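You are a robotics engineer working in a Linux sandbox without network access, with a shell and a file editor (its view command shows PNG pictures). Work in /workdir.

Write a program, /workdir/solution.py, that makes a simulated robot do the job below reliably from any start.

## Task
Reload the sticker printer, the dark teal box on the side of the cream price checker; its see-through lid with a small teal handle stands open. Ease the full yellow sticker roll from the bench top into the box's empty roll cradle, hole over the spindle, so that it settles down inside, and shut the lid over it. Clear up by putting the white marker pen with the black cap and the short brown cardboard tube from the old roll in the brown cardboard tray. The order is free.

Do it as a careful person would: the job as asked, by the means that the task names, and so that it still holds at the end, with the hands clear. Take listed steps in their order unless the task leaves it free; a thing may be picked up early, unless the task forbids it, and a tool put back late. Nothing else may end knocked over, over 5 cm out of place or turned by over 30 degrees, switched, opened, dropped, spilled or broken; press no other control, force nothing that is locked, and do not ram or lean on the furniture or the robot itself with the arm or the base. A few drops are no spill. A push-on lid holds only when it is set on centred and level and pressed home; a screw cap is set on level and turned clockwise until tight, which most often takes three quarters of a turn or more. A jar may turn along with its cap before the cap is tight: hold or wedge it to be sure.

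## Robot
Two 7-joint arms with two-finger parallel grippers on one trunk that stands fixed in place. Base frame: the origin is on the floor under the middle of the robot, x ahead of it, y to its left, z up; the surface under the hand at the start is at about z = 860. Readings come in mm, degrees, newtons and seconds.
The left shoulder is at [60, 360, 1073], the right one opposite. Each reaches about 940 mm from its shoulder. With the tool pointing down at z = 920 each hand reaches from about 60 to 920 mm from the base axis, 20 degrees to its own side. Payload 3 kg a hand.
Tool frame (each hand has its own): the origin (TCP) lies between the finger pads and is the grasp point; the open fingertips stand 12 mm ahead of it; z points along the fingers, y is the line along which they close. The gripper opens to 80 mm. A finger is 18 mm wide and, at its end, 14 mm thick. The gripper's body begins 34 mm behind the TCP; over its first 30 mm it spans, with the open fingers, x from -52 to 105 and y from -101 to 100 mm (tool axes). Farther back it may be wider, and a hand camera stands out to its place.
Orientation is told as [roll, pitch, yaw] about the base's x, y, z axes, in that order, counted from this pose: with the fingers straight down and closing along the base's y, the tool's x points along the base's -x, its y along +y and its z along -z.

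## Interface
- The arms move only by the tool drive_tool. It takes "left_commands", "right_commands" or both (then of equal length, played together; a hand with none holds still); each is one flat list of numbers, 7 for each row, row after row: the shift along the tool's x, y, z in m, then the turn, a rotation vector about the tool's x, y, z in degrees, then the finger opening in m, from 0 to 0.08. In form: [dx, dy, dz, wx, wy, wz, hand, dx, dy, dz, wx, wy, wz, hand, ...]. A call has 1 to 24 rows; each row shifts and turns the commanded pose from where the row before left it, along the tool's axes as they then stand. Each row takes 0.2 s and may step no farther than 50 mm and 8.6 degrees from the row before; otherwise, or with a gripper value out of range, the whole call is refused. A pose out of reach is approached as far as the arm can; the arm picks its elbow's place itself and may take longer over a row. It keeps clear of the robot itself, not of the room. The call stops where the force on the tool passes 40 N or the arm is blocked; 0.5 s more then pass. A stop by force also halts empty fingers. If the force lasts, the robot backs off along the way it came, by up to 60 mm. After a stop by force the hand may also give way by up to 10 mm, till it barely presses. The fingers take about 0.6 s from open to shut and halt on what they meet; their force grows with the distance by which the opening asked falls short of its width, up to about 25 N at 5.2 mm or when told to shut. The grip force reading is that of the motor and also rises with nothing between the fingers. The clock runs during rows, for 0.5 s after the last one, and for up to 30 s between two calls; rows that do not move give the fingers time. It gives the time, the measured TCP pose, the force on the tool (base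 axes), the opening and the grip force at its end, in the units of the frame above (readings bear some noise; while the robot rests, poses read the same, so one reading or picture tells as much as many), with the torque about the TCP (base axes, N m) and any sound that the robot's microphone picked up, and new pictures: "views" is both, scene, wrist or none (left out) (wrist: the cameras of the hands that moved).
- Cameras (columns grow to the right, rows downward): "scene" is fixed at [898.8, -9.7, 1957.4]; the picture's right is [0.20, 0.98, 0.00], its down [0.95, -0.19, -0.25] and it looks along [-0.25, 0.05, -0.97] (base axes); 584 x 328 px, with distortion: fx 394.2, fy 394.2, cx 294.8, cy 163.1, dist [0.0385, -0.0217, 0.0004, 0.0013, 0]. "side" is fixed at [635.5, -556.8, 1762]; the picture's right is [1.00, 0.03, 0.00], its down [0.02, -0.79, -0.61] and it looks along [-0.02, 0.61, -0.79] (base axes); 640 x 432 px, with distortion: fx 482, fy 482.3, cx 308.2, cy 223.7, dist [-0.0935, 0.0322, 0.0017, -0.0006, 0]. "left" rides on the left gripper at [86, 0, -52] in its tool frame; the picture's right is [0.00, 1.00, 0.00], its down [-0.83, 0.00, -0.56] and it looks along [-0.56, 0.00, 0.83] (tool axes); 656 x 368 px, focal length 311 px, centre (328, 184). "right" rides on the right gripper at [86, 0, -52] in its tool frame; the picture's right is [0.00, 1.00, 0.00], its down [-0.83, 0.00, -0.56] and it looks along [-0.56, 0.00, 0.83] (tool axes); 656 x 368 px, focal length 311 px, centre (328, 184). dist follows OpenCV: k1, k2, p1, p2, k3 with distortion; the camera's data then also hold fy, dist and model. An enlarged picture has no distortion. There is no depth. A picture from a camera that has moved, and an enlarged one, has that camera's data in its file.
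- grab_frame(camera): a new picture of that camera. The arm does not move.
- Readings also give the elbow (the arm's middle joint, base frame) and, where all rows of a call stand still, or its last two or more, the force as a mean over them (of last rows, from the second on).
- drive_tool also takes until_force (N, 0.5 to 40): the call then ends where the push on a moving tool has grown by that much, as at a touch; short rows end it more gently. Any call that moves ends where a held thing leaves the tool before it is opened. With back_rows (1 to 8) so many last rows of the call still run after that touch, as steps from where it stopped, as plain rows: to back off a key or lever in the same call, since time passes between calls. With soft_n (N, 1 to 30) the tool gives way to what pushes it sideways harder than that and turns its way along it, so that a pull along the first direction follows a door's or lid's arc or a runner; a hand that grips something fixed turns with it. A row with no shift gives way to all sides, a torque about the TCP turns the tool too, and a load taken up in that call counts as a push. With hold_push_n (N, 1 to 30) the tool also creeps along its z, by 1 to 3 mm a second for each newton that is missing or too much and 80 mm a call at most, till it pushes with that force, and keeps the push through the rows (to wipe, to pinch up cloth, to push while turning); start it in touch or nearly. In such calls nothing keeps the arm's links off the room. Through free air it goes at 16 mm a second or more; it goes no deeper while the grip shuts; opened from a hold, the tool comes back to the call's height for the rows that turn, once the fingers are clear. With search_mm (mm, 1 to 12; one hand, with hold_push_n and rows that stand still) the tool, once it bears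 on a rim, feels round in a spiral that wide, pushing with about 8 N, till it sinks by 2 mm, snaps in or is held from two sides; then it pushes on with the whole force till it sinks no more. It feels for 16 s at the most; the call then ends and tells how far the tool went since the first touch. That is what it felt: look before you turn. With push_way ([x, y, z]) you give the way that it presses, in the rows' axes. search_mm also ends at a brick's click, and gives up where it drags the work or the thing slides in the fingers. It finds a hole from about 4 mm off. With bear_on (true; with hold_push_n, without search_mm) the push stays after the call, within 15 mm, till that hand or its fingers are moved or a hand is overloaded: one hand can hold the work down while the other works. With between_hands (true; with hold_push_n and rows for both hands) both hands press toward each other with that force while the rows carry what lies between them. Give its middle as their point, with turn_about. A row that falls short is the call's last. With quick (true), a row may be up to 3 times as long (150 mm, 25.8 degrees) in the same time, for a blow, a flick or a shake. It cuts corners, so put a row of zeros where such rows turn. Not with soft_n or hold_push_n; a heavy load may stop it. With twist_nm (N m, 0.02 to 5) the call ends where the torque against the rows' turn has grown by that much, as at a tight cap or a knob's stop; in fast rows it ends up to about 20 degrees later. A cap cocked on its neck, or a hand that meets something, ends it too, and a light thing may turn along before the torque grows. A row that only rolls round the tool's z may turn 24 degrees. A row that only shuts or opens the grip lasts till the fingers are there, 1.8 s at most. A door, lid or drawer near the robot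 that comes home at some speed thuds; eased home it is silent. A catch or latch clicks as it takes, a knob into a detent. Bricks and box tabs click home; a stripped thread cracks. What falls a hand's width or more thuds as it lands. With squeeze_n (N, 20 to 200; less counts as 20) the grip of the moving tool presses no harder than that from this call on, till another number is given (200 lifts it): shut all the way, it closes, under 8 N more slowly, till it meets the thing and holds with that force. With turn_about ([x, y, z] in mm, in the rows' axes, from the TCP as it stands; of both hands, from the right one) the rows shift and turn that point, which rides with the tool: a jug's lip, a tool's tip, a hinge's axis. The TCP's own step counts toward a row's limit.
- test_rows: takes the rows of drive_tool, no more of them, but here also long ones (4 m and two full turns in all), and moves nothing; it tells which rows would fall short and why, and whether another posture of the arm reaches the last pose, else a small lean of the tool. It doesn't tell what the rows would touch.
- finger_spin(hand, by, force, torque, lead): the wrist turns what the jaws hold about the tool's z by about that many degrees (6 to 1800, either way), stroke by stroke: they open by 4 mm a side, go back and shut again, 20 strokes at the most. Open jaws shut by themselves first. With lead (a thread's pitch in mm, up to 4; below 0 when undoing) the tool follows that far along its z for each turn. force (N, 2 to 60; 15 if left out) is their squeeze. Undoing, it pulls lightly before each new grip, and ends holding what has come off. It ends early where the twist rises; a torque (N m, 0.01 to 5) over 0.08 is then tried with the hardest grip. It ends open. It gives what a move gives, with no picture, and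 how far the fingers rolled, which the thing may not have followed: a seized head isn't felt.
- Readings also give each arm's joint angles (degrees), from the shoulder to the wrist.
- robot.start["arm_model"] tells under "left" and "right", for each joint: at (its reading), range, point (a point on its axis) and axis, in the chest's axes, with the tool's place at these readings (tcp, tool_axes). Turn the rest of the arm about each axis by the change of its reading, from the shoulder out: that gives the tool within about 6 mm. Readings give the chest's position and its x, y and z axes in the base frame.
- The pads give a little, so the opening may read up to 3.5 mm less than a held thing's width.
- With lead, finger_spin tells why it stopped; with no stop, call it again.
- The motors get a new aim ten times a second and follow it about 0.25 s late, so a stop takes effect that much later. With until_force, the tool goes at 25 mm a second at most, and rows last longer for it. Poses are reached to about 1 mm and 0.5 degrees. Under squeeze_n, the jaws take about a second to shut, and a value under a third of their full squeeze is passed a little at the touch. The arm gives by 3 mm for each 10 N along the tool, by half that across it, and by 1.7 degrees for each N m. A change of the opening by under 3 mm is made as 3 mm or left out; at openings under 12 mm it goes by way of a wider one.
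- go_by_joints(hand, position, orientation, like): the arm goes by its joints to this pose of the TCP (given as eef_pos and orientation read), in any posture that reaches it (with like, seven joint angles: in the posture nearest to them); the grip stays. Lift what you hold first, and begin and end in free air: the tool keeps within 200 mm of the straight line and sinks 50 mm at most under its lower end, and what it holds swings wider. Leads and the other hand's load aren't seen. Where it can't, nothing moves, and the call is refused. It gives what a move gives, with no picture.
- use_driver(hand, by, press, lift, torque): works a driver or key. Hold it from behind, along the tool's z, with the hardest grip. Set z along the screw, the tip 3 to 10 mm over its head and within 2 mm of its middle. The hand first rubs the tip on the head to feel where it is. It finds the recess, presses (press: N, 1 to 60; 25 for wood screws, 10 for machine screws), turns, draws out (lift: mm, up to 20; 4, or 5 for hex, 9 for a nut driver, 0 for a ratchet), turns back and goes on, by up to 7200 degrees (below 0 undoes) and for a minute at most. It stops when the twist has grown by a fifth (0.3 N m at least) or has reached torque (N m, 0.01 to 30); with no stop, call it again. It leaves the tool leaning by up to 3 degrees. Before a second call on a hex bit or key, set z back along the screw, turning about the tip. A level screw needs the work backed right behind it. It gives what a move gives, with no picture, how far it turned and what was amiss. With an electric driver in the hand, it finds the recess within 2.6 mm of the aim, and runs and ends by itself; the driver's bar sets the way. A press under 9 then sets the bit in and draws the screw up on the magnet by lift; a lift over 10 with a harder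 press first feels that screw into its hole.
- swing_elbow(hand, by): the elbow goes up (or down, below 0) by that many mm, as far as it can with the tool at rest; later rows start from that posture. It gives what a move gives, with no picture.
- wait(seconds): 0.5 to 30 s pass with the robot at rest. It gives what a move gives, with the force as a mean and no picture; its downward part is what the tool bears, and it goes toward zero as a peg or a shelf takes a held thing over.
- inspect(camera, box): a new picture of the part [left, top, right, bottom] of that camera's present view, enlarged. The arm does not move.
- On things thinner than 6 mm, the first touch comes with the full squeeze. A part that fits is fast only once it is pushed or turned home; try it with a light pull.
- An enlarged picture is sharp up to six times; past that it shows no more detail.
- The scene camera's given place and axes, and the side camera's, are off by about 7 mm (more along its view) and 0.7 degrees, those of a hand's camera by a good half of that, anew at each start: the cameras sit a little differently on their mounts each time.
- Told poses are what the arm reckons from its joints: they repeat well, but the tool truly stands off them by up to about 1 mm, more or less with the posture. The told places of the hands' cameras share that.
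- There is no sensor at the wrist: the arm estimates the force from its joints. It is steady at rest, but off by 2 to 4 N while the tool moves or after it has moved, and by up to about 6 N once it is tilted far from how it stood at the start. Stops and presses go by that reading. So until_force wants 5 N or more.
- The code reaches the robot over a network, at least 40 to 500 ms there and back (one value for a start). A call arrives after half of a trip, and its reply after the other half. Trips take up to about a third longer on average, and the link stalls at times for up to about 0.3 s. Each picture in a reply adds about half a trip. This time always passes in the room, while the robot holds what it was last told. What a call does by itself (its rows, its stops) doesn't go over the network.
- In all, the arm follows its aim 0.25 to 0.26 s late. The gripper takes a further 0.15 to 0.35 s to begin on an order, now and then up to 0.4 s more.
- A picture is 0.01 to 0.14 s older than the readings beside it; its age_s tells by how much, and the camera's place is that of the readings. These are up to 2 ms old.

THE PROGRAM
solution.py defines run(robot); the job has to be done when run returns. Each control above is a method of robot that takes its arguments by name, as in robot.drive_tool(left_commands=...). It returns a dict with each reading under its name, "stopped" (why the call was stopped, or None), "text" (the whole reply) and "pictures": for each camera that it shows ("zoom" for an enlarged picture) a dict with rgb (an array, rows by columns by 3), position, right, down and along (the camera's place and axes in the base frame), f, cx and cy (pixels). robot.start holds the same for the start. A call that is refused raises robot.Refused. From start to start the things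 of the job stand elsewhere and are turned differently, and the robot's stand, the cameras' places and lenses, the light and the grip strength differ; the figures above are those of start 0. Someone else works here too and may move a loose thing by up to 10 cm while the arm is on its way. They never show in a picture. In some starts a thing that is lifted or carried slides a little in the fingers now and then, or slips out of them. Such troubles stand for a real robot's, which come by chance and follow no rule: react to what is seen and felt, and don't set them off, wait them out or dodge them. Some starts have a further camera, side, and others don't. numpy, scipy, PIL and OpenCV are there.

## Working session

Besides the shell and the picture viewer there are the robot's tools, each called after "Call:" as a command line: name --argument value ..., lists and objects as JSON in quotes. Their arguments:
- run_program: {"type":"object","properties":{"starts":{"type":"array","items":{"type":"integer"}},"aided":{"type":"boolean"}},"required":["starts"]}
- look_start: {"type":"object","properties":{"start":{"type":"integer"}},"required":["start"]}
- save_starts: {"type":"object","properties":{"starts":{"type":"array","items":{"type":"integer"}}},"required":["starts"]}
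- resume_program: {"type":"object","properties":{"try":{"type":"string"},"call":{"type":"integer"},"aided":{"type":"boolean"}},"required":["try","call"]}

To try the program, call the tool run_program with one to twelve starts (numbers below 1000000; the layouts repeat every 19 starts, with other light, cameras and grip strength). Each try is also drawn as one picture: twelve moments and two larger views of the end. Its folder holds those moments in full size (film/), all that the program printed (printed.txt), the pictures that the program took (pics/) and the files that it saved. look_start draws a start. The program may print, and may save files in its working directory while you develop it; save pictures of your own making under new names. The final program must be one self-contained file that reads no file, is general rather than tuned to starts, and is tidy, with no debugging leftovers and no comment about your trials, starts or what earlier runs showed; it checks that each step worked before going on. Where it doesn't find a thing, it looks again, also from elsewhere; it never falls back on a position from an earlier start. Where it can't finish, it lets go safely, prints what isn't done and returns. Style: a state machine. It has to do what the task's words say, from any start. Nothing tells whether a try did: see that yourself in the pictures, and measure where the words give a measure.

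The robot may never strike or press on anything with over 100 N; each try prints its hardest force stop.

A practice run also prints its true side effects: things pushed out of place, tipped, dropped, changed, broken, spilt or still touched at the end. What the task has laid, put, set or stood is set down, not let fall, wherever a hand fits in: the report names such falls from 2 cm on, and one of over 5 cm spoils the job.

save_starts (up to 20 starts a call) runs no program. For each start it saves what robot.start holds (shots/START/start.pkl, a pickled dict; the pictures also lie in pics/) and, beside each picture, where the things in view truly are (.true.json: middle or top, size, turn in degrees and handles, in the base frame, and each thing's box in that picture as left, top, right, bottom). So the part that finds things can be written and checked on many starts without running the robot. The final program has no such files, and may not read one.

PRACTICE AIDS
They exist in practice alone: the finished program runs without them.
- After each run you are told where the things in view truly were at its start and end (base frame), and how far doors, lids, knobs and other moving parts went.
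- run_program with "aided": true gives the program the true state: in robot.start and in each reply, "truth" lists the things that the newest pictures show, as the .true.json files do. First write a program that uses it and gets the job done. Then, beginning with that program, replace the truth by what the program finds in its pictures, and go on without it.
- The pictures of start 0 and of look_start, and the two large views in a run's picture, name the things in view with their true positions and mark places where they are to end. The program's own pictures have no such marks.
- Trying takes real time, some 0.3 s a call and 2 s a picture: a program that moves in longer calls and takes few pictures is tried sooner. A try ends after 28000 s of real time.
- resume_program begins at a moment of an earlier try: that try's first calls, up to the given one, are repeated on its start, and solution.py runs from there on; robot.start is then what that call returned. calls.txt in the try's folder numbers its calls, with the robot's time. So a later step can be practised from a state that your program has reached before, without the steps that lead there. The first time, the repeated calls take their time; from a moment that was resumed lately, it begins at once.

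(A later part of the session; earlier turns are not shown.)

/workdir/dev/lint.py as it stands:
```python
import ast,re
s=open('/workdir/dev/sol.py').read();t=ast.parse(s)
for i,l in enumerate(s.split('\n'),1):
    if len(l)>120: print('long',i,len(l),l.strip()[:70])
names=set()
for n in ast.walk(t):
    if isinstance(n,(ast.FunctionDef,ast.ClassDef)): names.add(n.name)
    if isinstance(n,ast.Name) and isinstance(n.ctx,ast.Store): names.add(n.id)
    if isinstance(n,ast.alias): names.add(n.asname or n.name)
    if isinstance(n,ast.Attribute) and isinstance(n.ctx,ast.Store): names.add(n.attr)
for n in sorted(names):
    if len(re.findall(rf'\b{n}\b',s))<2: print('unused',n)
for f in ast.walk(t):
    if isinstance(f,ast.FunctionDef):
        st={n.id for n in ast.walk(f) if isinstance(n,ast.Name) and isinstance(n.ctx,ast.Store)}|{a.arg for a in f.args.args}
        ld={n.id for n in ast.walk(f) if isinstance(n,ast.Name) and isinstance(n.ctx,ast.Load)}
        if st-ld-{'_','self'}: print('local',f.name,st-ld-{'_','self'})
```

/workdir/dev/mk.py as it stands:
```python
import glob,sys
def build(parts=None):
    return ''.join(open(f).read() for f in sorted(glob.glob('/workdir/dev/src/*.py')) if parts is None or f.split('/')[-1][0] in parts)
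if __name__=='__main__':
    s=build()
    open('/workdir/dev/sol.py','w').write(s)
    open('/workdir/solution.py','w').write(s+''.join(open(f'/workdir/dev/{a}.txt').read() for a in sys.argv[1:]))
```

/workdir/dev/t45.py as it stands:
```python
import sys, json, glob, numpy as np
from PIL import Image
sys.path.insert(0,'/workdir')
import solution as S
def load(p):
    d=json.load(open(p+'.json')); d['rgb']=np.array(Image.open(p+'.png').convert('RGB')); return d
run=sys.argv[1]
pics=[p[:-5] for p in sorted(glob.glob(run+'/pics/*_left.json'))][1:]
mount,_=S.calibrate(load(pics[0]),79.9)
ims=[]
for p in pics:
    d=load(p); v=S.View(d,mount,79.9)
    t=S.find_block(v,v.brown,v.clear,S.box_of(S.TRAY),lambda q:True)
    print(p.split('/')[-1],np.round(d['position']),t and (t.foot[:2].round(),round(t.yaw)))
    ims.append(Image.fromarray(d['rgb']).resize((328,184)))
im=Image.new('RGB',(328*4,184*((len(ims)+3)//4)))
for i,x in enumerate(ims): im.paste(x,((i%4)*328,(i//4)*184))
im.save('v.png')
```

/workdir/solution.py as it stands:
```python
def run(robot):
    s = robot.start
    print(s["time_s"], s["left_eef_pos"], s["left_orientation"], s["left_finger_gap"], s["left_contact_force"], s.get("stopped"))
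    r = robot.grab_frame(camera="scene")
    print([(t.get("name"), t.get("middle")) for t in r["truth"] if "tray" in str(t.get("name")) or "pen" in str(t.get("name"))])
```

Call:
resume_program --try "runs/028_start217" --call 25 --aided true

```text
start 217: the program ran to its end; ended at 50 s after 1 calls; force stops 0; side effects: marker is still touched; picture: runs/029_start217/film.png
truly, at the start (base frame, mm): sticker roll middle [725.0, 86.0, 882.0], turned -43.0 degrees; sticker roll bay top [668.0, -224.0, 905.0], turned -180.0 degrees; sticker roll lid middle [667.0, -288.0, 1013.0], turned to 105.0 degrees (shut 0.0, open 105.0); marker pen middle [780.0, 241.0, 869.0], turned -97.0 degrees; cardboard delivery tray middle [946.0, 168.0, 887.0], turned -172.0 degrees; empty roll core middle [590.0, 120.0, 882.0], turned 89.0 degrees; green tea price tag middle [260.0, -543.0, 1331.0], turned -180.0 degrees; bottle cap middle [491.0, -606.0, 1272.0], turned -166.0 degrees; sponge middle [610.0, 10.0, 876.0]; green tea bottle middle [491.0, -606.0, 1203.0], turned -166.0 degrees; bottle cap middle [330.0, -607.0, 1272.0], turned -164.0 degrees; bottle cap middle [555.0, -612.0, 1272.0], turned 165.0 degrees; green tea price tag middle [280.0, -542.0, 1105.0], turned -180.0 degrees; green tea bottle middle [330.0, -607.0, 1203.0], turned -164.0 degrees; green tea bottle middle [555.0, -612.0, 1203.0], turned 165.0 degrees; green tea bottle middle [521.0, -608.0, 1425.0], turned -171.0 degrees
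truly, at the end (base frame, mm): sticker roll middle [725.0, 86.0, 882.0], turned -43.0 degrees; sticker roll bay top [668.0, -224.0, 905.0], turned -180.0 degrees; sticker roll lid middle [667.0, -288.0, 1013.0], turned to 105.0 degrees (shut 0.0, open 105.0); marker pen middle [780.0, 241.0, 894.0], turned -96.0 degrees; cardboard delivery tray middle [946.0, 168.0, 887.0], turned -172.0 degrees; empty roll core middle [590.0, 120.0, 882.0], turned 89.0 degrees; spares drawer middle [757.0, 218.0, 734.0], slid to 0.0 (shut 0.0, open 330.0); delivery card middle [900.0, 20.0, 860.0], turned -174.0 degrees; print button middle [737.0, -217.0, 1011.0], slid to -0.0 (shut 0.0, open 3.0); sponge middle [610.0, 10.0, 876.0]; power button middle [793.0, -217.0, 1011.0], slid to -0.0 (shut 0.0, open 3.0); battery pack middle [605.0, -220.0, 897.0], turned -180.0 degrees; green tea price tag middle [650.0, -542.0, 1105.0], turned -180.0 degrees; kitchen scale tare button middle [895.0, -104.0, 879.0], slid to -0.0 (shut 0.0, open 2.0); stationery drawer middle [1150.0, 218.0, 734.0], slid to 0.0 (shut 0.0, open 330.0); green tea bottle middle [491.0, -606.0, 1203.0], turned -166.0 degrees
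truly, parts that move: sticker roll lid turns from 0 (shut) to 105 (open) degrees: 105 at the start, 105 to 105 on the way, 105 at the end; print button slides from 0 (shut) to 3 (open) mm: -0 at the start, -0 to -0 on the way, -0 at the end; power button slides from 0 (shut) to 3 (open) mm: -0 at the start, -0 to -0 on the way, -0 at the end; kitchen scale tare button slides from 0 (shut) to 2 (open) mm: -0 at the start, -0 to -0 on the way, -0 at the end; spares drawer slides from 0 (shut) to 330 (open) mm: 0 at the start, 0 to 0 on the way, 0 at the end; stationery drawer slides from 0 (shut) to 330 (open) mm: 0 at the start, 0 to 0 on the way, 0 at the end
49.6 [786.3, 283.4, 899.8] [0.1, -24.8, -96.7] 15.9 [1.7, -0.4, -0.7] None
[('marker pen', None), ('cardboard delivery tray', None)]
```

Call:
resume_program --try "runs/028_start217" --call 26 --aided true

```text
start 217: the program ran to its end; ended at 52 s after 1 calls; force stops 0; side effects: marker pen was let fall 4 cm into its place; picture: runs/030_start217/film.png
truly, at the start (base frame, mm): sticker roll middle [725.0, 86.0, 882.0], turned -43.0 degrees; sticker roll bay top [668.0, -224.0, 905.0], turned -180.0 degrees; sticker roll lid middle [667.0, -288.0, 1013.0], turned to 105.0 degrees (shut 0.0, open 105.0); marker pen middle [780.0, 241.0, 869.0], turned -97.0 degrees; cardboard delivery tray middle [946.0, 168.0, 887.0], turned -172.0 degrees; empty roll core middle [590.0, 120.0, 882.0], turned 89.0 degrees; green tea price tag middle [260.0, -543.0, 1331.0], turned -180.0 degrees; bottle cap middle [491.0, -606.0, 1272.0], turned -166.0 degrees; sponge middle [610.0, 10.0, 876.0]; green tea bottle middle [491.0, -606.0, 1203.0], turned -166.0 degrees; bottle cap middle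 [330.0, -607.0, 1272.0], turned -164.0 degrees; bottle cap middle [555.0, -612.0, 1272.0], turned 165.0 degrees; green tea price tag middle [280.0, -542.0, 1105.0], turned -180.0 degrees; green tea bottle middle [330.0, -607.0, 1203.0], turned -164.0 degrees; green tea bottle middle [555.0, -612.0, 1203.0], turned 165.0 degrees; green tea bottle middle [521.0, -608.0, 1425.0], turned -171.0 degrees
truly, at the end (base frame, mm): sticker roll middle [725.0, 86.0, 882.0], turned -43.0 degrees; sticker roll bay top [668.0, -224.0, 905.0], turned -180.0 degrees; sticker roll lid middle [667.0, -288.0, 1013.0], turned to 105.0 degrees (shut 0.0, open 105.0); marker pen middle [793.0, 282.0, 868.0], turned -82.0 degrees; cardboard delivery tray middle [1015.0, 192.0, 887.0], turned -171.0 degrees; empty roll core middle [590.0, 120.0, 882.0], turned 89.0 degrees; spares drawer middle [757.0, 218.0, 734.0], slid to 0.0 (shut 0.0, open 330.0); delivery card middle [900.0, 20.0, 860.0], turned -174.0 degrees; print button middle [737.0, -217.0, 1011.0], slid to -0.0 (shut 0.0, open 3.0); sponge middle [610.0, 10.0, 876.0]; power button middle [793.0, -217.0, 1011.0], slid to -0.0 (shut 0.0, open 3.0); battery pack middle [605.0, -220.0, 897.0], turned -180.0 degrees; kitchen scale tare button middle [895.0, -104.0, 879.0], slid to -0.0 (shut 0.0, open 2.0); green tea price tag middle [650.0, -542.0, 1105.0], turned -180.0 degrees; stationery drawer middle [1150.0, 218.0, 734.0], slid to 0.0 (shut 0.0, open 330.0); green tea bottle middle [491.0, -606.0, 1203.0], turned -166.0 degrees
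truly, parts that move: sticker roll lid turns from 0 (shut) to 105 (open) degrees: 105 at the start, 105 to 105 on the way, 105 at the end; spares drawer slides from 0 (shut) to 330 (open) mm: 0 at the start, 0 to 0 on the way, 0 at the end; print button slides from 0 (shut) to 3 (open) mm: -0 at the start, -0 to -0 on the way, -0 at the end; power button slides from 0 (shut) to 3 (open) mm: -0 at the start, -0 to -0 on the way, -0 at the end; kitchen scale tare button slides from 0 (shut) to 2 (open) mm: -0 at the start, -0 to -0 on the way, -0 at the end; stationery drawer slides from 0 (shut) to 330 (open) mm: 0 at the start, 0 to 0 on the way, 0 at the end
51.5 [816.1, 255.3, 957.5] [0.0, -23.6, -70.2] 0.0 [0.1, -0.6, -0.9] stopped in row 5 (left hand): the held thing left the tool; the commanded pose is now the measured one
[('marker pen', None), ('cardboard delivery tray', None)]
```

```bash
cd /workdir/dev; python3 mk.py && python3 lint.py; cmp ../solution.py good_028.py && echo same
```

```text
same
```

Call:
run_program --starts '[400,401,409,410,411,412,413,5003,70001,123456]'

```text
start 400: the program ran to its end; ended at 156 s after 91 calls; force stops 0; side effects: none; picture: runs/031_start400/film.png
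truly, at the start (base frame, mm): sticker roll middle [755.0, 167.0, 882.0], turned 139.0 degrees; sticker roll bay top [717.0, -224.0, 905.0], turned 180.0 degrees; sticker roll lid middle [717.0, -288.0, 1013.0], turned to 105.0 degrees (shut 0.0, open 105.0); marker pen middle [830.0, 292.0, 869.0], turned 8.0 degrees; cardboard delivery tray middle [950.0, 150.0, 887.0], turned 180.0 degrees; empty roll core middle [811.0, 95.0, 882.0], turned -51.0 degrees; bottle cap middle [541.0, -606.0, 1272.0], turned -166.0 degrees; bottle cap middle [605.0, -612.0, 1272.0], turned 165.0 degrees; green tea bottle middle [541.0, -606.0, 1203.0], turned -166.0 degrees; green tea bottle middle [605.0, -612.0, 1203.0], turned 165.0 degrees; bottle cap middle [669.0, -609.0, 1272.0], turned -172.0 degrees; green tea price tag middle [700.0, -542.0, 1105.0], turned 180.0 degrees; green tea bottle middle [571.0, -608.0, 1425.0], turned -171.0 degrees; green tea price tag middle [310.0, -543.0, 1331.0], turned 180.0 degrees; green tea bottle middle [669.0, -609.0, 1203.0], turned -172.0 degrees; green tea bottle middle [632.0, -609.0, 1425.0], turned -168.0 degrees
truly, at the end (base frame, mm): sticker roll middle [715.0, -226.0, 927.0], turned 67.0 degrees; sticker roll bay top [717.0, -224.0, 905.0], turned 180.0 degrees; sticker roll lid middle [717.0, -217.0, 959.0], turned to 0.0 degrees (shut 0.0, open 105.0); marker pen middle [929.0, 174.0, 873.0], turned 0.0 degrees; cardboard delivery tray middle [950.0, 150.0, 887.0], turned 180.0 degrees; empty roll core middle [877.0, 139.0, 886.0], turned -44.0 degrees; print button middle [787.0, -217.0, 1011.0], slid to -0.0 (shut 0.0, open 3.0); battery pack middle [654.0, -220.0, 897.0], turned 180.0 degrees; power button middle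 [843.0, -217.0, 1011.0], slid to -0.0 (shut 0.0, open 3.0); green tea price tag middle [700.0, -542.0, 1105.0], turned 180.0 degrees; sponge middle [660.0, 10.0, 876.0]; green tea bottle middle [541.0, -606.0, 1203.0], turned -166.0 degrees; bottle cap middle [541.0, -606.0, 1272.0], turned -166.0 degrees; green tea price tag middle [330.0, -542.0, 1105.0], turned 180.0 degrees; green tea bottle middle [605.0, -612.0, 1203.0], turned 165.0 degrees; bottle cap middle [605.0, -612.0, 1272.0], turned 165.0 degrees
truly, parts that move: sticker roll lid turns from 0 (shut) to 105 (open) degrees: 105 at the start, 0 to 105 on the way, 0 at the end; print button slides from 0 (shut) to 3 (open) mm: -0 at the start, -0 to -0 on the way, -0 at the end; power button slides from 0 (shut) to 3 (open) mm: -0 at the start, -0 to -0 on the way, -0 at the end; kitchen scale tare button slides from 0 (shut) to 2 (open) mm: -0 at the start, -0 to -0 on the way, -0 at the end; spares drawer slides from 0 (shut) to 330 (open) mm: 0 at the start, 0 to 0 on the way, 0 at the end; stationery drawer slides from 0 (shut) to 330 (open) mm: 0 at the start, 0 to 0 on the way, 0 at the end
The job is done.

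start 401: the program ran to its end; ended at 178 s after 91 calls; force stops 0; side effects: none; picture: runs/031_start401/film.png
truly, at the start (base frame, mm): sticker roll middle [581.0, 139.0, 882.0], turned -155.0 degrees; sticker roll bay top [667.0, -224.0, 905.0], turned 180.0 degrees; sticker roll lid middle [667.0, -288.0, 1013.0], turned to 105.0 degrees (shut 0.0, open 105.0); marker pen middle [761.0, 293.0, 869.0], turned 89.0 degrees; cardboard delivery tray middle [900.0, 150.0, 887.0], turned 180.0 degrees; empty roll core middle [593.0, 222.0, 882.0], turned -19.0 degrees; print button middle [737.0, -217.0, 1011.0], slid to -0.0 (shut 0.0, open 3.0); bottle cap middle [491.0, -606.0, 1272.0], turned -166.0 degrees; green tea bottle middle [491.0, -606.0, 1203.0], turned -166.0 degrees; bottle cap middle [555.0, -612.0, 1272.0], turned 165.0 degrees; green tea price tag middle [650.0, -542.0, 1105.0], turned 180.0 degrees; sponge middle [610.0, 10.0, 876.0]; green tea bottle middle [555.0, -612.0, 1203.0], turned 165.0 degrees; bottle cap middle [619.0, -609.0, 1272.0], turned -172.0 degrees; battery pack middle [604.0, -220.0, 897.0], turned 180.0 degrees; green tea price tag middle [280.0, -542.0, 1105.0], turned 180.0 degrees
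truly, at the end (base frame, mm): sticker roll middle [666.0, -225.0, 927.0], turned 132.0 degrees; sticker roll bay top [667.0, -224.0, 905.0], turned 180.0 degrees; sticker roll lid middle [667.0, -217.0, 959.0], turned to -0.0 degrees (shut 0.0, open 105.0); marker pen middle [889.0, 171.0, 873.0], turned 0.0 degrees; cardboard delivery tray middle [900.0, 150.0, 887.0], turned 180.0 degrees; empty roll core middle [878.0, 125.0, 886.0], turned -27.0 degrees; print button middle [737.0, -217.0, 1011.0], slid to -0.0 (shut 0.0, open 3.0); power button middle [793.0, -217.0, 1011.0], slid to -0.0 (shut 0.0, open 3.0); battery pack middle [604.0, -220.0, 897.0], turned 180.0 degrees; green tea price tag middle [650.0, -542.0, 1105.0], turned 180.0 degrees; sponge middle [610.0, 10.0, 876.0]; green tea bottle middle [491.0, -606.0, 1203.0], turned -166.0 degrees; bottle cap middle [491.0, -606.0, 1272.0], turned -166.0 degrees; green tea bottle middle [555.0, -612.0, 1203.0], turned 165.0 degrees; bottle cap middle [555.0, -612.0, 1272.0], turned 165.0 degrees; green tea bottle middle [619.0, -609.0, 1203.0], turned -172.0 degrees
truly, parts that move: sticker roll lid turns from 0 (shut) to 105 (open) degrees: 105 at the start, -0 to 105 on the way, -0 at the end; print button slides from 0 (shut) to 3 (open) mm: -0 at the start, -0 to -0 on the way, -0 at the end; power button slides from 0 (shut) to 3 (open) mm: -0 at the start, -0 to -0 on the way, -0 at the end; kitchen scale tare button slides from 0 (shut) to 2 (open) mm: -0 at the start, -0 to -0 on the way, -0 at the end; spares drawer slides from 0 (shut) to 330 (open) mm: 0 at the start, 0 to 0 on the way, 0 at the end; stationery drawer slides from 0 (shut) to 330 (open) mm: 0 at the start, 0 to 0 on the way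, 0 at the end
The job is done.

start 409: the program ran to its end; ended at 165 s after 100 calls; force stops 0; side effects: none; picture: runs/031_start409/film.png
truly, at the start (base frame, mm): sticker roll middle [768.0, 16.0, 882.0], turned -151.0 degrees; sticker roll bay top [717.0, -274.0, 905.0], turned 180.0 degrees; sticker roll lid middle [717.0, -338.0, 1013.0], turned to 105.0 degrees (shut 0.0, open 105.0); marker pen middle [961.0, 272.0, 869.0], turned 160.0 degrees; cardboard delivery tray middle [950.0, 100.0, 887.0], turned 180.0 degrees; empty roll core middle [652.0, 218.0, 882.0], turned 54.0 degrees; print button middle [787.0, -267.0, 1011.0], slid to -0.0 (shut 0.0, open 3.0); battery pack middle [654.0, -270.0, 897.0], turned 180.0 degrees; power button middle [843.0, -267.0, 1011.0], slid to -0.0 (shut 0.0, open 3.0); green tea price tag middle [700.0, -592.0, 1105.0], turned 180.0 degrees; green tea bottle middle [541.0, -656.0, 1203.0], turned -166.0 degrees; bottle cap middle [541.0, -656.0, 1272.0], turned -166.0 degrees; green tea bottle middle [605.0, -662.0, 1203.0], turned 165.0 degrees; bottle cap middle [605.0, -662.0, 1272.0], turned 165.0 degrees; green tea bottle middle [380.0, -657.0, 1203.0], turned -164.0 degrees; bottle cap middle [612.0, -646.0, 1068.0], turned 170.0 degrees
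truly, at the end (base frame, mm): sticker roll middle [715.0, -274.0, 927.0], turned 139.0 degrees; sticker roll bay top [717.0, -274.0, 905.0], turned 180.0 degrees; sticker roll lid middle [717.0, -267.0, 959.0], turned to -0.0 degrees (shut 0.0, open 105.0); marker pen middle [939.0, 124.0, 873.0], turned 180.0 degrees; cardboard delivery tray middle [950.0, 100.0, 887.0], turned 180.0 degrees; empty roll core middle [878.0, 88.0, 886.0], turned 69.0 degrees; print button middle [787.0, -267.0, 1011.0], slid to -0.0 (shut 0.0, open 3.0); battery pack middle [654.0, -270.0, 897.0], turned 180.0 degrees; power button middle [843.0, -267.0, 1011.0], slid to -0.0 (shut 0.0, open 3.0); sponge middle [660.0, -40.0, 876.0]
truly, parts that move: sticker roll lid turns from 0 (shut) to 105 (open) degrees: 105 at the start, -0 to 105 on the way, -0 at the end; print button slides from 0 (shut) to 3 (open) mm: -0 at the start, -0 to -0 on the way, -0 at the end; power button slides from 0 (shut) to 3 (open) mm: -0 at the start, -0 to -0 on the way, -0 at the end; spares drawer slides from 0 (shut) to 330 (open) mm: 0 at the start, 0 to 0 on the way, 0 at the end; kitchen scale tare button slides from 0 (shut) to 2 (open) mm: -0 at the start, -0 to -0 on the way, -0 at the end; stationery drawer slides from 0 (shut) to 330 (open) mm: 0 at the start, 0 to 0 on the way, 0 at the end
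The job is done.

start 410: the program ran to its end; ended at 256 s after 146 calls; force stops 0; side effects: none; picture: runs/031_start410/film.png
truly, at the start (base frame, mm): sticker roll middle [722.0, 111.0, 882.0], turned -50.0 degrees; sticker roll bay top [668.0, -224.0, 905.0], turned -180.0 degrees; sticker roll lid middle [667.0, -288.0, 1013.0], turned to 105.0 degrees (shut 0.0, open 105.0); marker pen middle [777.0, 244.0, 869.0], turned -64.0 degrees; cardboard delivery tray middle [976.0, 179.0, 887.0], turned 179.0 degrees; empty roll core middle [667.0, 331.0, 882.0], turned 42.0 degrees; print button middle [737.0, -217.0, 1011.0], slid to -0.0 (shut 0.0, open 3.0); power button middle [793.0, -217.0, 1011.0], slid to -0.0 (shut 0.0, open 3.0); green tea price tag middle [650.0, -542.0, 1105.0], turned -180.0 degrees; battery pack middle [605.0, -220.0, 897.0], turned -180.0 degrees; bottle cap middle [555.0, -612.0, 1272.0], turned 165.0 degrees; bottle cap middle [619.0, -609.0, 1272.0], turned -172.0 degrees; green tea bottle middle [555.0, -612.0, 1203.0], turned 165.0 degrees; green tea bottle middle [619.0, -609.0, 1203.0], turned -172.0 degrees; bottle cap middle [491.0, -606.0, 1272.0], turned -166.0 degrees; green tea bottle middle [491.0, -606.0, 1203.0], turned -166.0 degrees
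truly, at the end (base frame, mm): sticker roll middle [667.0, -225.0, 927.0], turned -123.0 degrees; sticker roll bay top [668.0, -224.0, 905.0], turned -180.0 degrees; sticker roll lid middle [667.0, -217.0, 959.0], turned to -0.0 degrees (shut 0.0, open 105.0); marker pen middle [947.0, 201.0, 873.0], turned -1.0 degrees; cardboard delivery tray middle [977.0, 179.0, 887.0], turned 179.0 degrees; empty roll core middle [904.0, 167.0, 886.0], turned 45.0 degrees; print button middle [737.0, -217.0, 1011.0], slid to -0.0 (shut 0.0, open 3.0); power button middle [793.0, -217.0, 1011.0], slid to -0.0 (shut 0.0, open 3.0); battery pack middle [605.0, -220.0, 897.0], turned -180.0 degrees; green tea price tag middle [650.0, -542.0, 1105.0], turned -180.0 degrees; sponge middle [610.0, 10.0, 876.0]; green tea bottle middle [491.0, -606.0, 1203.0], turned -166.0 degrees; bottle cap middle [491.0, -606.0, 1272.0], turned -166.0 degrees; green tea bottle middle [555.0, -612.0, 1203.0], turned 165.0 degrees; bottle cap middle [555.0, -612.0, 1272.0], turned 165.0 degrees; green tea bottle middle [619.0, -609.0, 1203.0], turned -172.0 degrees
truly, parts that move: sticker roll lid turns from 0 (shut) to 105 (open) degrees: 105 at the start, -0 to 105 on the way, -0 at the end; print button slides from 0 (shut) to 3 (open) mm: -0 at the start, -0 to -0 on the way, -0 at the end; power button slides from 0 (shut) to 3 (open) mm: -0 at the start, -0 to -0 on the way, -0 at the end; kitchen scale tare button slides from 0 (shut) to 2 (open) mm: -0 at the start, -0 to -0 on the way, -0 at the end; spares drawer slides from 0 (shut) to 330 (open) mm: 0 at the start, 0 to 0 on the way, 0 at the end; stationery drawer slides from 0 (shut) to 330 (open) mm: 0 at the start, 0 to 0 on the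 way, 0 at the end
set_down: there is no free place for the tube
take: the roll slipped out of the fingers
The job is done.

start 411: the program ran to its end; ended at 206 s after 106 calls; force stops 0; side effects: none; picture: runs/031_start411/film.png
truly, at the start (base frame, mm): sticker roll middle [701.0, 48.0, 882.0], turned 98.0 degrees; sticker roll bay top [667.0, -224.0, 905.0], turned 180.0 degrees; sticker roll lid middle [667.0, -288.0, 1013.0], turned to 105.0 degrees (shut 0.0, open 105.0); marker pen middle [914.0, 302.0, 869.0], turned 62.0 degrees; cardboard delivery tray middle [900.0, 150.0, 887.0], turned 180.0 degrees; empty roll core middle [561.0, 201.0, 882.0], turned 30.0 degrees; print button middle [737.0, -217.0, 1011.0], slid to -0.0 (shut 0.0, open 3.0); battery pack middle [604.0, -220.0, 897.0], turned 180.0 degrees; power button middle [793.0, -217.0, 1011.0], slid to -0.0 (shut 0.0, open 3.0); green tea price tag middle [650.0, -542.0, 1105.0], turned 180.0 degrees; green tea bottle middle [491.0, -606.0, 1203.0], turned -166.0 degrees; bottle cap middle [491.0, -606.0, 1272.0], turned -166.0 degrees; green tea bottle middle [555.0, -612.0, 1203.0], turned 165.0 degrees; bottle cap middle [555.0, -612.0, 1272.0], turned 165.0 degrees; green tea bottle middle [619.0, -609.0, 1203.0], turned -172.0 degrees; bottle cap middle [619.0, -609.0, 1272.0], turned -172.0 degrees
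truly, at the end (base frame, mm): sticker roll middle [667.0, -223.0, 927.0], turned 23.0 degrees; sticker roll bay top [667.0, -224.0, 905.0], turned 180.0 degrees; sticker roll lid middle [667.0, -217.0, 959.0], turned to -0.0 degrees (shut 0.0, open 105.0); marker pen middle [887.0, 173.0, 873.0], turned 1.0 degrees; cardboard delivery tray middle [900.0, 150.0, 887.0], turned 180.0 degrees; empty roll core middle [875.0, 126.0, 886.0], turned 19.0 degrees; print button middle [737.0, -217.0, 1011.0], slid to -0.0 (shut 0.0, open 3.0); power button middle [793.0, -217.0, 1011.0], slid to -0.0 (shut 0.0, open 3.0); battery pack middle [604.0, -220.0, 897.0], turned 180.0 degrees; green tea price tag middle [650.0, -542.0, 1105.0], turned 180.0 degrees; sponge middle [610.0, 10.0, 876.0]; green tea bottle middle [491.0, -606.0, 1203.0], turned -166.0 degrees; bottle cap middle [491.0, -606.0, 1272.0], turned -166.0 degrees; green tea bottle middle [555.0, -612.0, 1203.0], turned 165.0 degrees; bottle cap middle [555.0, -612.0, 1272.0], turned 165.0 degrees; green tea bottle middle [619.0, -609.0, 1203.0], turned -172.0 degrees
truly, parts that move: sticker roll lid turns from 0 (shut) to 105 (open) degrees: 105 at the start, -0 to 105 on the way, -0 at the end; print button slides from 0 (shut) to 3 (open) mm: -0 at the start, -0 to -0 on the way, -0 at the end; power button slides from 0 (shut) to 3 (open) mm: -0 at the start, -0 to -0 on the way, -0 at the end; kitchen scale tare button slides from 0 (shut) to 2 (open) mm: -0 at the start, -0 to -0 on the way, -0 at the end; spares drawer slides from 0 (shut) to 330 (open) mm: 0 at the start, 0 to 0 on the way, 0 at the end; stationery drawer slides from 0 (shut) to 330 (open) mm: 0 at the start, 0 to 0 on the way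, 0 at the end
approach: the roll is no longer where it was
The job is done.

start 412: the program ran to its end; ended at 178 s after 89 calls; force stops 0; side effects: none; picture: runs/031_start412/film.png
truly, at the start (base frame, mm): sticker roll middle [742.0, 131.0, 882.0], turned 160.0 degrees; sticker roll bay top [667.0, -224.0, 905.0], turned 180.0 degrees; sticker roll lid middle [667.0, -288.0, 1013.0], turned to 105.0 degrees (shut 0.0, open 105.0); marker pen middle [822.0, 289.0, 869.0], turned -27.0 degrees; cardboard delivery tray middle [900.0, 150.0, 887.0], turned 180.0 degrees; empty roll core middle [556.0, 128.0, 882.0], turned 96.0 degrees; print button middle [737.0, -217.0, 1011.0], slid to -0.0 (shut 0.0, open 3.0); bottle cap middle [491.0, -606.0, 1272.0], turned -166.0 degrees; green tea bottle middle [491.0, -606.0, 1203.0], turned -166.0 degrees; bottle cap middle [555.0, -612.0, 1272.0], turned 165.0 degrees; green tea price tag middle [650.0, -542.0, 1105.0], turned 180.0 degrees; green tea bottle middle [555.0, -612.0, 1203.0], turned 165.0 degrees; bottle cap middle [619.0, -609.0, 1272.0], turned -172.0 degrees; battery pack middle [604.0, -220.0, 897.0], turned 180.0 degrees; green tea bottle middle [619.0, -609.0, 1203.0], turned -172.0 degrees; power button middle [793.0, -217.0, 1011.0], slid to -0.0 (shut 0.0, open 3.0)
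truly, at the end (base frame, mm): sticker roll middle [667.0, -225.0, 927.0], turned 97.0 degrees; sticker roll bay top [667.0, -224.0, 905.0], turned 180.0 degrees; sticker roll lid middle [667.0, -217.0, 959.0], turned to 0.0 degrees (shut 0.0, open 105.0); marker pen middle [904.0, 172.0, 873.0], turned 1.0 degrees; cardboard delivery tray middle [900.0, 150.0, 887.0], turned 180.0 degrees; empty roll core middle [878.0, 124.0, 886.0], turned 98.0 degrees; print button middle [737.0, -217.0, 1011.0], slid to -0.0 (shut 0.0, open 3.0); power button middle [793.0, -217.0, 1011.0], slid to -0.0 (shut 0.0, open 3.0); battery pack middle [604.0, -220.0, 897.0], turned 180.0 degrees; green tea price tag middle [650.0, -542.0, 1105.0], turned 180.0 degrees; sponge middle [610.0, 10.0, 876.0]; green tea bottle middle [491.0, -606.0, 1203.0], turned -166.0 degrees; bottle cap middle [491.0, -606.0, 1272.0], turned -166.0 degrees; green tea bottle middle [555.0, -612.0, 1203.0], turned 165.0 degrees; bottle cap middle [555.0, -612.0, 1272.0], turned 165.0 degrees; green tea bottle middle [619.0, -609.0, 1203.0], turned -172.0 degrees
truly, parts that move: sticker roll lid turns from 0 (shut) to 105 (open) degrees: 105 at the start, 0 to 105 on the way, 0 at the end; print button slides from 0 (shut) to 3 (open) mm: -0 at the start, -0 to -0 on the way, -0 at the end; power button slides from 0 (shut) to 3 (open) mm: -0 at the start, -0 to -0 on the way, -0 at the end; kitchen scale tare button slides from 0 (shut) to 2 (open) mm: -0 at the start, -0 to -0 on the way, -0 at the end; spares drawer slides from 0 (shut) to 330 (open) mm: 0 at the start, 0 to 0 on the way, 0 at the end; stationery drawer slides from 0 (shut) to 330 (open) mm: 0 at the start, 0 to 0 on the way, 0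 at the end
The job is done.

start 413: the program ran to its end; ended at 162 s after 92 calls; force stops 0; side effects: none; picture: runs/031_start413/film.png
truly, at the start (base frame, mm): sticker roll middle [721.0, 113.0, 882.0], turned 27.0 degrees; sticker roll bay top [667.0, -224.0, 905.0], turned 180.0 degrees; sticker roll lid middle [667.0, -288.0, 1013.0], turned to 105.0 degrees (shut 0.0, open 105.0); marker pen middle [903.0, 289.0, 869.0], turned -23.0 degrees; cardboard delivery tray middle [900.0, 150.0, 887.0], turned 180.0 degrees; empty roll core middle [770.0, 326.0, 882.0], turned 74.0 degrees; print button middle [737.0, -217.0, 1011.0], slid to -0.0 (shut 0.0, open 3.0); power button middle [793.0, -217.0, 1011.0], slid to -0.0 (shut 0.0, open 3.0); battery pack middle [604.0, -220.0, 897.0], turned 180.0 degrees; green tea price tag middle [650.0, -542.0, 1105.0], turned 180.0 degrees; green tea bottle middle [491.0, -606.0, 1203.0], turned -166.0 degrees; green tea bottle middle [555.0, -612.0, 1203.0], turned 165.0 degrees; bottle cap middle [491.0, -606.0, 1272.0], turned -166.0 degrees; bottle cap middle [555.0, -612.0, 1272.0], turned 165.0 degrees; green tea bottle middle [619.0, -609.0, 1203.0], turned -172.0 degrees; bottle cap middle [619.0, -609.0, 1272.0], turned -172.0 degrees
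truly, at the end (base frame, mm): sticker roll middle [667.0, -225.0, 927.0], turned -46.0 degrees; sticker roll bay top [667.0, -224.0, 905.0], turned 180.0 degrees; sticker roll lid middle [667.0, -217.0, 959.0], turned to -0.0 degrees (shut 0.0, open 105.0); marker pen middle [893.0, 174.0, 873.0], turned 0.0 degrees; cardboard delivery tray middle [900.0, 150.0, 887.0], turned 180.0 degrees; empty roll core middle [888.0, 127.0, 886.0], turned 45.0 degrees; print button middle [737.0, -217.0, 1011.0], slid to -0.0 (shut 0.0, open 3.0); power button middle [793.0, -217.0, 1011.0], slid to -0.0 (shut 0.0, open 3.0); battery pack middle [604.0, -220.0, 897.0], turned 180.0 degrees; green tea price tag middle [650.0, -542.0, 1105.0], turned 180.0 degrees; sponge middle [610.0, 10.0, 876.0]; green tea bottle middle [491.0, -606.0, 1203.0], turned -166.0 degrees; bottle cap middle [491.0, -606.0, 1272.0], turned -166.0 degrees; green tea bottle middle [555.0, -612.0, 1203.0], turned 165.0 degrees; bottle cap middle [555.0, -612.0, 1272.0], turned 165.0 degrees; green tea bottle middle [619.0, -609.0, 1203.0], turned -172.0 degrees
truly, parts that move: sticker roll lid turns from 0 (shut) to 105 (open) degrees: 105 at the start, -0 to 105 on the way, -0 at the end; print button slides from 0 (shut) to 3 (open) mm: -0 at the start, -0 to -0 on the way, -0 at the end; power button slides from 0 (shut) to 3 (open) mm: -0 at the start, -0 to -0 on the way, -0 at the end; kitchen scale tare button slides from 0 (shut) to 2 (open) mm: -0 at the start, -0 to -0 on the way, -0 at the end; spares drawer slides from 0 (shut) to 330 (open) mm: 0 at the start, 0 to 0 on the way, 0 at the end; stationery drawer slides from 0 (shut) to 330 (open) mm: 0 at the start, 0 to 0 on the way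, 0 at the end
The job is done.

start 5003: the program ran to its end; ended at 227 s after 129 calls; force stops 0; side effects: none; picture: runs/031_start5003/film.png
truly, at the start (base frame, mm): sticker roll middle [639.0, 179.0, 882.0], turned -10.0 degrees; sticker roll bay top [667.0, -224.0, 905.0], turned 180.0 degrees; sticker roll lid middle [667.0, -288.0, 1013.0], turned to 105.0 degrees (shut 0.0, open 105.0); marker pen middle [735.0, 228.0, 869.0], turned 110.0 degrees; cardboard delivery tray middle [900.0, 150.0, 887.0], turned 180.0 degrees; empty roll core middle [753.0, 41.0, 882.0], turned -136.0 degrees; print button middle [737.0, -217.0, 1011.0], slid to -0.0 (shut 0.0, open 3.0); battery pack middle [604.0, -220.0, 897.0], turned 180.0 degrees; power button middle [793.0, -217.0, 1011.0], slid to -0.0 (shut 0.0, open 3.0); green tea price tag middle [650.0, -542.0, 1105.0], turned 180.0 degrees; green tea bottle middle [491.0, -606.0, 1203.0], turned -166.0 degrees; bottle cap middle [491.0, -606.0, 1272.0], turned -166.0 degrees; sponge middle [610.0, 10.0, 876.0]; green tea bottle middle [555.0, -612.0, 1203.0], turned 165.0 degrees; bottle cap middle [555.0, -612.0, 1272.0], turned 165.0 degrees; green tea bottle middle [619.0, -609.0, 1203.0], turned -172.0 degrees
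truly, at the end (base frame, mm): sticker roll middle [667.0, -223.0, 927.0], turned -83.0 degrees; sticker roll bay top [667.0, -224.0, 905.0], turned 180.0 degrees; sticker roll lid middle [667.0, -217.0, 959.0], turned to -0.0 degrees (shut 0.0, open 105.0); marker pen middle [897.0, 174.0, 873.0], turned -180.0 degrees; cardboard delivery tray middle [900.0, 150.0, 887.0], turned 180.0 degrees; empty roll core middle [893.0, 125.0, 886.0], turned 175.0 degrees; print button middle [737.0, -217.0, 1011.0], slid to -0.0 (shut 0.0, open 3.0); power button middle [793.0, -217.0, 1011.0], slid to -0.0 (shut 0.0, open 3.0); battery pack middle [604.0, -220.0, 897.0], turned 180.0 degrees; green tea price tag middle [650.0, -542.0, 1105.0], turned 180.0 degrees; sponge middle [610.0, 10.0, 876.0]; green tea bottle middle [491.0, -606.0, 1203.0], turned -166.0 degrees; bottle cap middle [491.0, -606.0, 1272.0], turned -166.0 degrees; green tea bottle middle [555.0, -612.0, 1203.0], turned 165.0 degrees; bottle cap middle [555.0, -612.0, 1272.0], turned 165.0 degrees; green tea bottle middle [619.0, -609.0, 1203.0], turned -172.0 degrees
truly, parts that move: sticker roll lid turns from 0 (shut) to 105 (open) degrees: 105 at the start, -0 to 105 on the way, -0 at the end; print button slides from 0 (shut) to 3 (open) mm: -0 at the start, -0 to -0 on the way, -0 at the end; power button slides from 0 (shut) to 3 (open) mm: -0 at the start, -0 to -0 on the way, -0 at the end; kitchen scale tare button slides from 0 (shut) to 2 (open) mm: -0 at the start, -0 to -0 on the way, -0 at the end; spares drawer slides from 0 (shut) to 330 (open) mm: 0 at the start, 0 to 0 on the way, 0 at the end; stationery drawer slides from 0 (shut) to 330 (open) mm: 0 at the start, 0 to 0 on the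 way, 0 at the end
approach: the pen is no longer where it was
set_down: the tube slipped out of the fingers
The job is done.

start 70001: the program ran to its end; ended at 229 s after 143 calls; force stops 0; side effects: none; picture: runs/031_start70001/film.png
truly, at the start (base frame, mm): sticker roll middle [641.0, 112.0, 882.0], turned -29.0 degrees; sticker roll bay top [668.0, -224.0, 905.0], turned -180.0 degrees; sticker roll lid middle [667.0, -288.0, 1013.0], turned to 105.0 degrees (shut 0.0, open 105.0); marker pen middle [890.0, 328.0, 869.0], turned 177.0 degrees; cardboard delivery tray middle [900.0, 150.0, 887.0], turned -180.0 degrees; empty roll core middle [728.0, 27.0, 882.0], turned -111.0 degrees; green tea price tag middle [650.0, -542.0, 1105.0], turned -180.0 degrees; green tea bottle middle [619.0, -609.0, 1203.0], turned -172.0 degrees; green tea bottle middle [555.0, -612.0, 1203.0], turned 165.0 degrees; print button middle [737.0, -217.0, 1011.0], slid to -0.0 (shut 0.0, open 3.0); green tea bottle middle [491.0, -606.0, 1203.0], turned -166.0 degrees; bottle cap middle [619.0, -609.0, 1272.0], turned -172.0 degrees; bottle cap middle [555.0, -612.0, 1272.0], turned 165.0 degrees; green tea bottle middle [683.0, -606.0, 1203.0], turned 148.0 degrees; bottle cap middle [683.0, -606.0, 1272.0], turned 148.0 degrees; power button middle [793.0, -217.0, 1011.0], slid to -0.0 (shut 0.0, open 3.0)
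truly, at the end (base frame, mm): sticker roll middle [667.0, -224.0, 927.0], turned -105.0 degrees; sticker roll bay top [668.0, -224.0, 905.0], turned -180.0 degrees; sticker roll lid middle [667.0, -217.0, 959.0], turned to 0.0 degrees (shut 0.0, open 105.0); marker pen middle [894.0, 175.0, 873.0], turned 180.0 degrees; cardboard delivery tray middle [900.0, 150.0, 887.0], turned 180.0 degrees; empty roll core middle [877.0, 127.0, 886.0], turned -110.0 degrees; print button middle [737.0, -217.0, 1011.0], slid to -0.0 (shut 0.0, open 3.0); power button middle [793.0, -217.0, 1011.0], slid to -0.0 (shut 0.0, open 3.0); battery pack middle [605.0, -220.0, 897.0], turned -180.0 degrees; green tea price tag middle [650.0, -542.0, 1105.0], turned -180.0 degrees; sponge middle [610.0, 10.0, 876.0]; green tea bottle middle [491.0, -606.0, 1203.0], turned -166.0 degrees; green tea bottle middle [555.0, -612.0, 1203.0], turned 165.0 degrees; bottle cap middle [555.0, -612.0, 1272.0], turned 165.0 degrees; green tea bottle middle [619.0, -609.0, 1203.0], turned -172.0 degrees; bottle cap middle [619.0, -609.0, 1272.0], turned -172.0 degrees
truly, parts that move: sticker roll lid turns from 0 (shut) to 105 (open) degrees: 105 at the start, 0 to 105 on the way, 0 at the end; print button slides from 0 (shut) to 3 (open) mm: -0 at the start, -0 to -0 on the way, -0 at the end; power button slides from 0 (shut) to 3 (open) mm: -0 at the start, -0 to -0 on the way, -0 at the end; kitchen scale tare button slides from 0 (shut) to 2 (open) mm: -0 at the start, -0 to -0 on the way, -0 at the end; spares drawer slides from 0 (shut) to 330 (open) mm: 0 at the start, 0 to 0 on the way, 0 at the end; stationery drawer slides from 0 (shut) to 330 (open) mm: 0 at the start, 0 to 0 on the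 way, 0 at the end
set_down: the pen slipped out of the fingers
take: the pen slipped out of the fingers
The job is done.

start 123456: the program ran to its end; ended at 170 s after 98 calls; force stops 0; side effects: none; picture: runs/031_start123456/film.png
truly, at the start (base frame, mm): sticker roll middle [742.0, 131.0, 882.0], turned 160.0 degrees; sticker roll bay top [668.0, -224.0, 905.0], turned -180.0 degrees; sticker roll lid middle [667.0, -288.0, 1013.0], turned to 105.0 degrees (shut 0.0, open 105.0); marker pen middle [822.0, 289.0, 869.0], turned -27.0 degrees; cardboard delivery tray middle [900.0, 150.0, 887.0], turned -180.0 degrees; empty roll core middle [556.0, 128.0, 882.0], turned 96.0 degrees; green tea price tag middle [650.0, -542.0, 1105.0], turned -180.0 degrees; green tea bottle middle [619.0, -609.0, 1203.0], turned -172.0 degrees; green tea bottle middle [555.0, -612.0, 1203.0], turned 165.0 degrees; bottle cap middle [683.0, -606.0, 1272.0], turned 148.0 degrees; green tea bottle middle [491.0, -606.0, 1203.0], turned -166.0 degrees; green tea bottle middle [683.0, -606.0, 1203.0], turned 148.0 degrees; print button middle [737.0, -217.0, 1011.0], slid to -0.0 (shut 0.0, open 3.0); green tea bottle middle [582.0, -608.0, 1425.0], turned -168.0 degrees; green tea bottle middle [747.0, -612.0, 1203.0], turned 170.0 degrees; green tea bottle middle [642.0, -611.0, 1425.0], turned 156.0 degrees
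truly, at the end (base frame, mm): sticker roll middle [666.0, -224.0, 927.0], turned 97.0 degrees; sticker roll bay top [668.0, -224.0, 905.0], turned -180.0 degrees; sticker roll lid middle [667.0, -217.0, 959.0], turned to -0.0 degrees (shut 0.0, open 105.0); marker pen middle [902.0, 173.0, 873.0], turned 1.0 degrees; cardboard delivery tray middle [900.0, 150.0, 887.0], turned 180.0 degrees; empty roll core middle [877.0, 126.0, 886.0], turned 97.0 degrees; print button middle [737.0, -217.0, 1011.0], slid to -0.0 (shut 0.0, open 3.0); power button middle [793.0, -217.0, 1011.0], slid to -0.0 (shut 0.0, open 3.0); battery pack middle [605.0, -220.0, 897.0], turned -180.0 degrees; green tea price tag middle [650.0, -542.0, 1105.0], turned -180.0 degrees; sponge middle [610.0, 10.0, 876.0]; green tea bottle middle [491.0, -606.0, 1203.0], turned -166.0 degrees; green tea bottle middle [555.0, -612.0, 1203.0], turned 165.0 degrees; green tea bottle middle [619.0, -609.0, 1203.0], turned -172.0 degrees
truly, parts that move: sticker roll lid turns from 0 (shut) to 105 (open) degrees: 105 at the start, 0 to 105 on the way, -0 at the end; print button slides from 0 (shut) to 3 (open) mm: -0 at the start, -0 to -0 on the way, -0 at the end; power button slides from 0 (shut) to 3 (open) mm: -0 at the start, -0 to -0 on the way, -0 at the end; kitchen scale tare button slides from 0 (shut) to 2 (open) mm: -0 at the start, -0 to -0 on the way, -0 at the end; spares drawer slides from 0 (shut) to 330 (open) mm: 0 at the start, 0 to 0 on the way, 0 at the end; stationery drawer slides from 0 (shut) to 330 (open) mm: 0 at the start, 0 to 0 on the way, 0 at the end
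The job is done.
```

```bash
cd /workdir/dev; python3 t45.py /workdir/runs/031_start410 | head -16; sed -n 42,72p ../runs/031_start410/calls.txt | tr '\n' ';'
```

```text
015_left [ 741.   92. 1153.] None
017_left [ 908.  150. 1252.] (array([974., 179.]), -1)
020_left [ 698.  174. 1250.] None
023_left [ 778.  243. 1110.] None
027_left [716. 371. 939.] None
037_left [803. 203. 960.] None
045_left [ 971.  179. 1161.] (array([974., 178.]), -2)
048_left [ 709.  330. 1110.] None
051_left [ 713.  332. 1031.] None
062_left [ 951.  169. 1033.] None
067_left [ 951.  169. 1033.] None
072_left [ 951.  167. 1034.] None
077_left [ 952.  168. 1034.] None
089_left [ 697.  172. 1151.] None
091_left [ 707.  331. 1126.] None
094_left [ 715.  330. 1030.] None
42 83.0 s drive_tool;43 84.9 s drive_tool;44 86.2 s drive_tool;45 89.2 s drive_tool;46 90.1 s drive_tool;47 92.0 s drive_tool;48 92.1 s grab_frame;49 95.1 s drive_tool;50 96.1 s drive_tool;51 97.1 s drive_tool;52 97.3 s grab_frame;53 100.1 s drive_tool;54 101.1 s drive_tool;55 102.1 s drive_tool;56 102.3 s grab_frame;57 105.3 s drive_tool;58 106.3 s drive_tool;59 107.3 s drive_tool;60 107.5 s grab_frame;61 110.4 s drive_tool;62 111.5 s drive_tool;63 112.5 s drive_tool;64 115.4 s drive_tool;65 117.8 s drive_tool;66 119.1 s drive_tool;67 120.6 s drive_tool;68 122.6 s drive_tool;69 124.5 s drive_tool;70 124.6 s grab_frame;71 126.8 s drive_tool;72 127.0 s grab_frame;
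```

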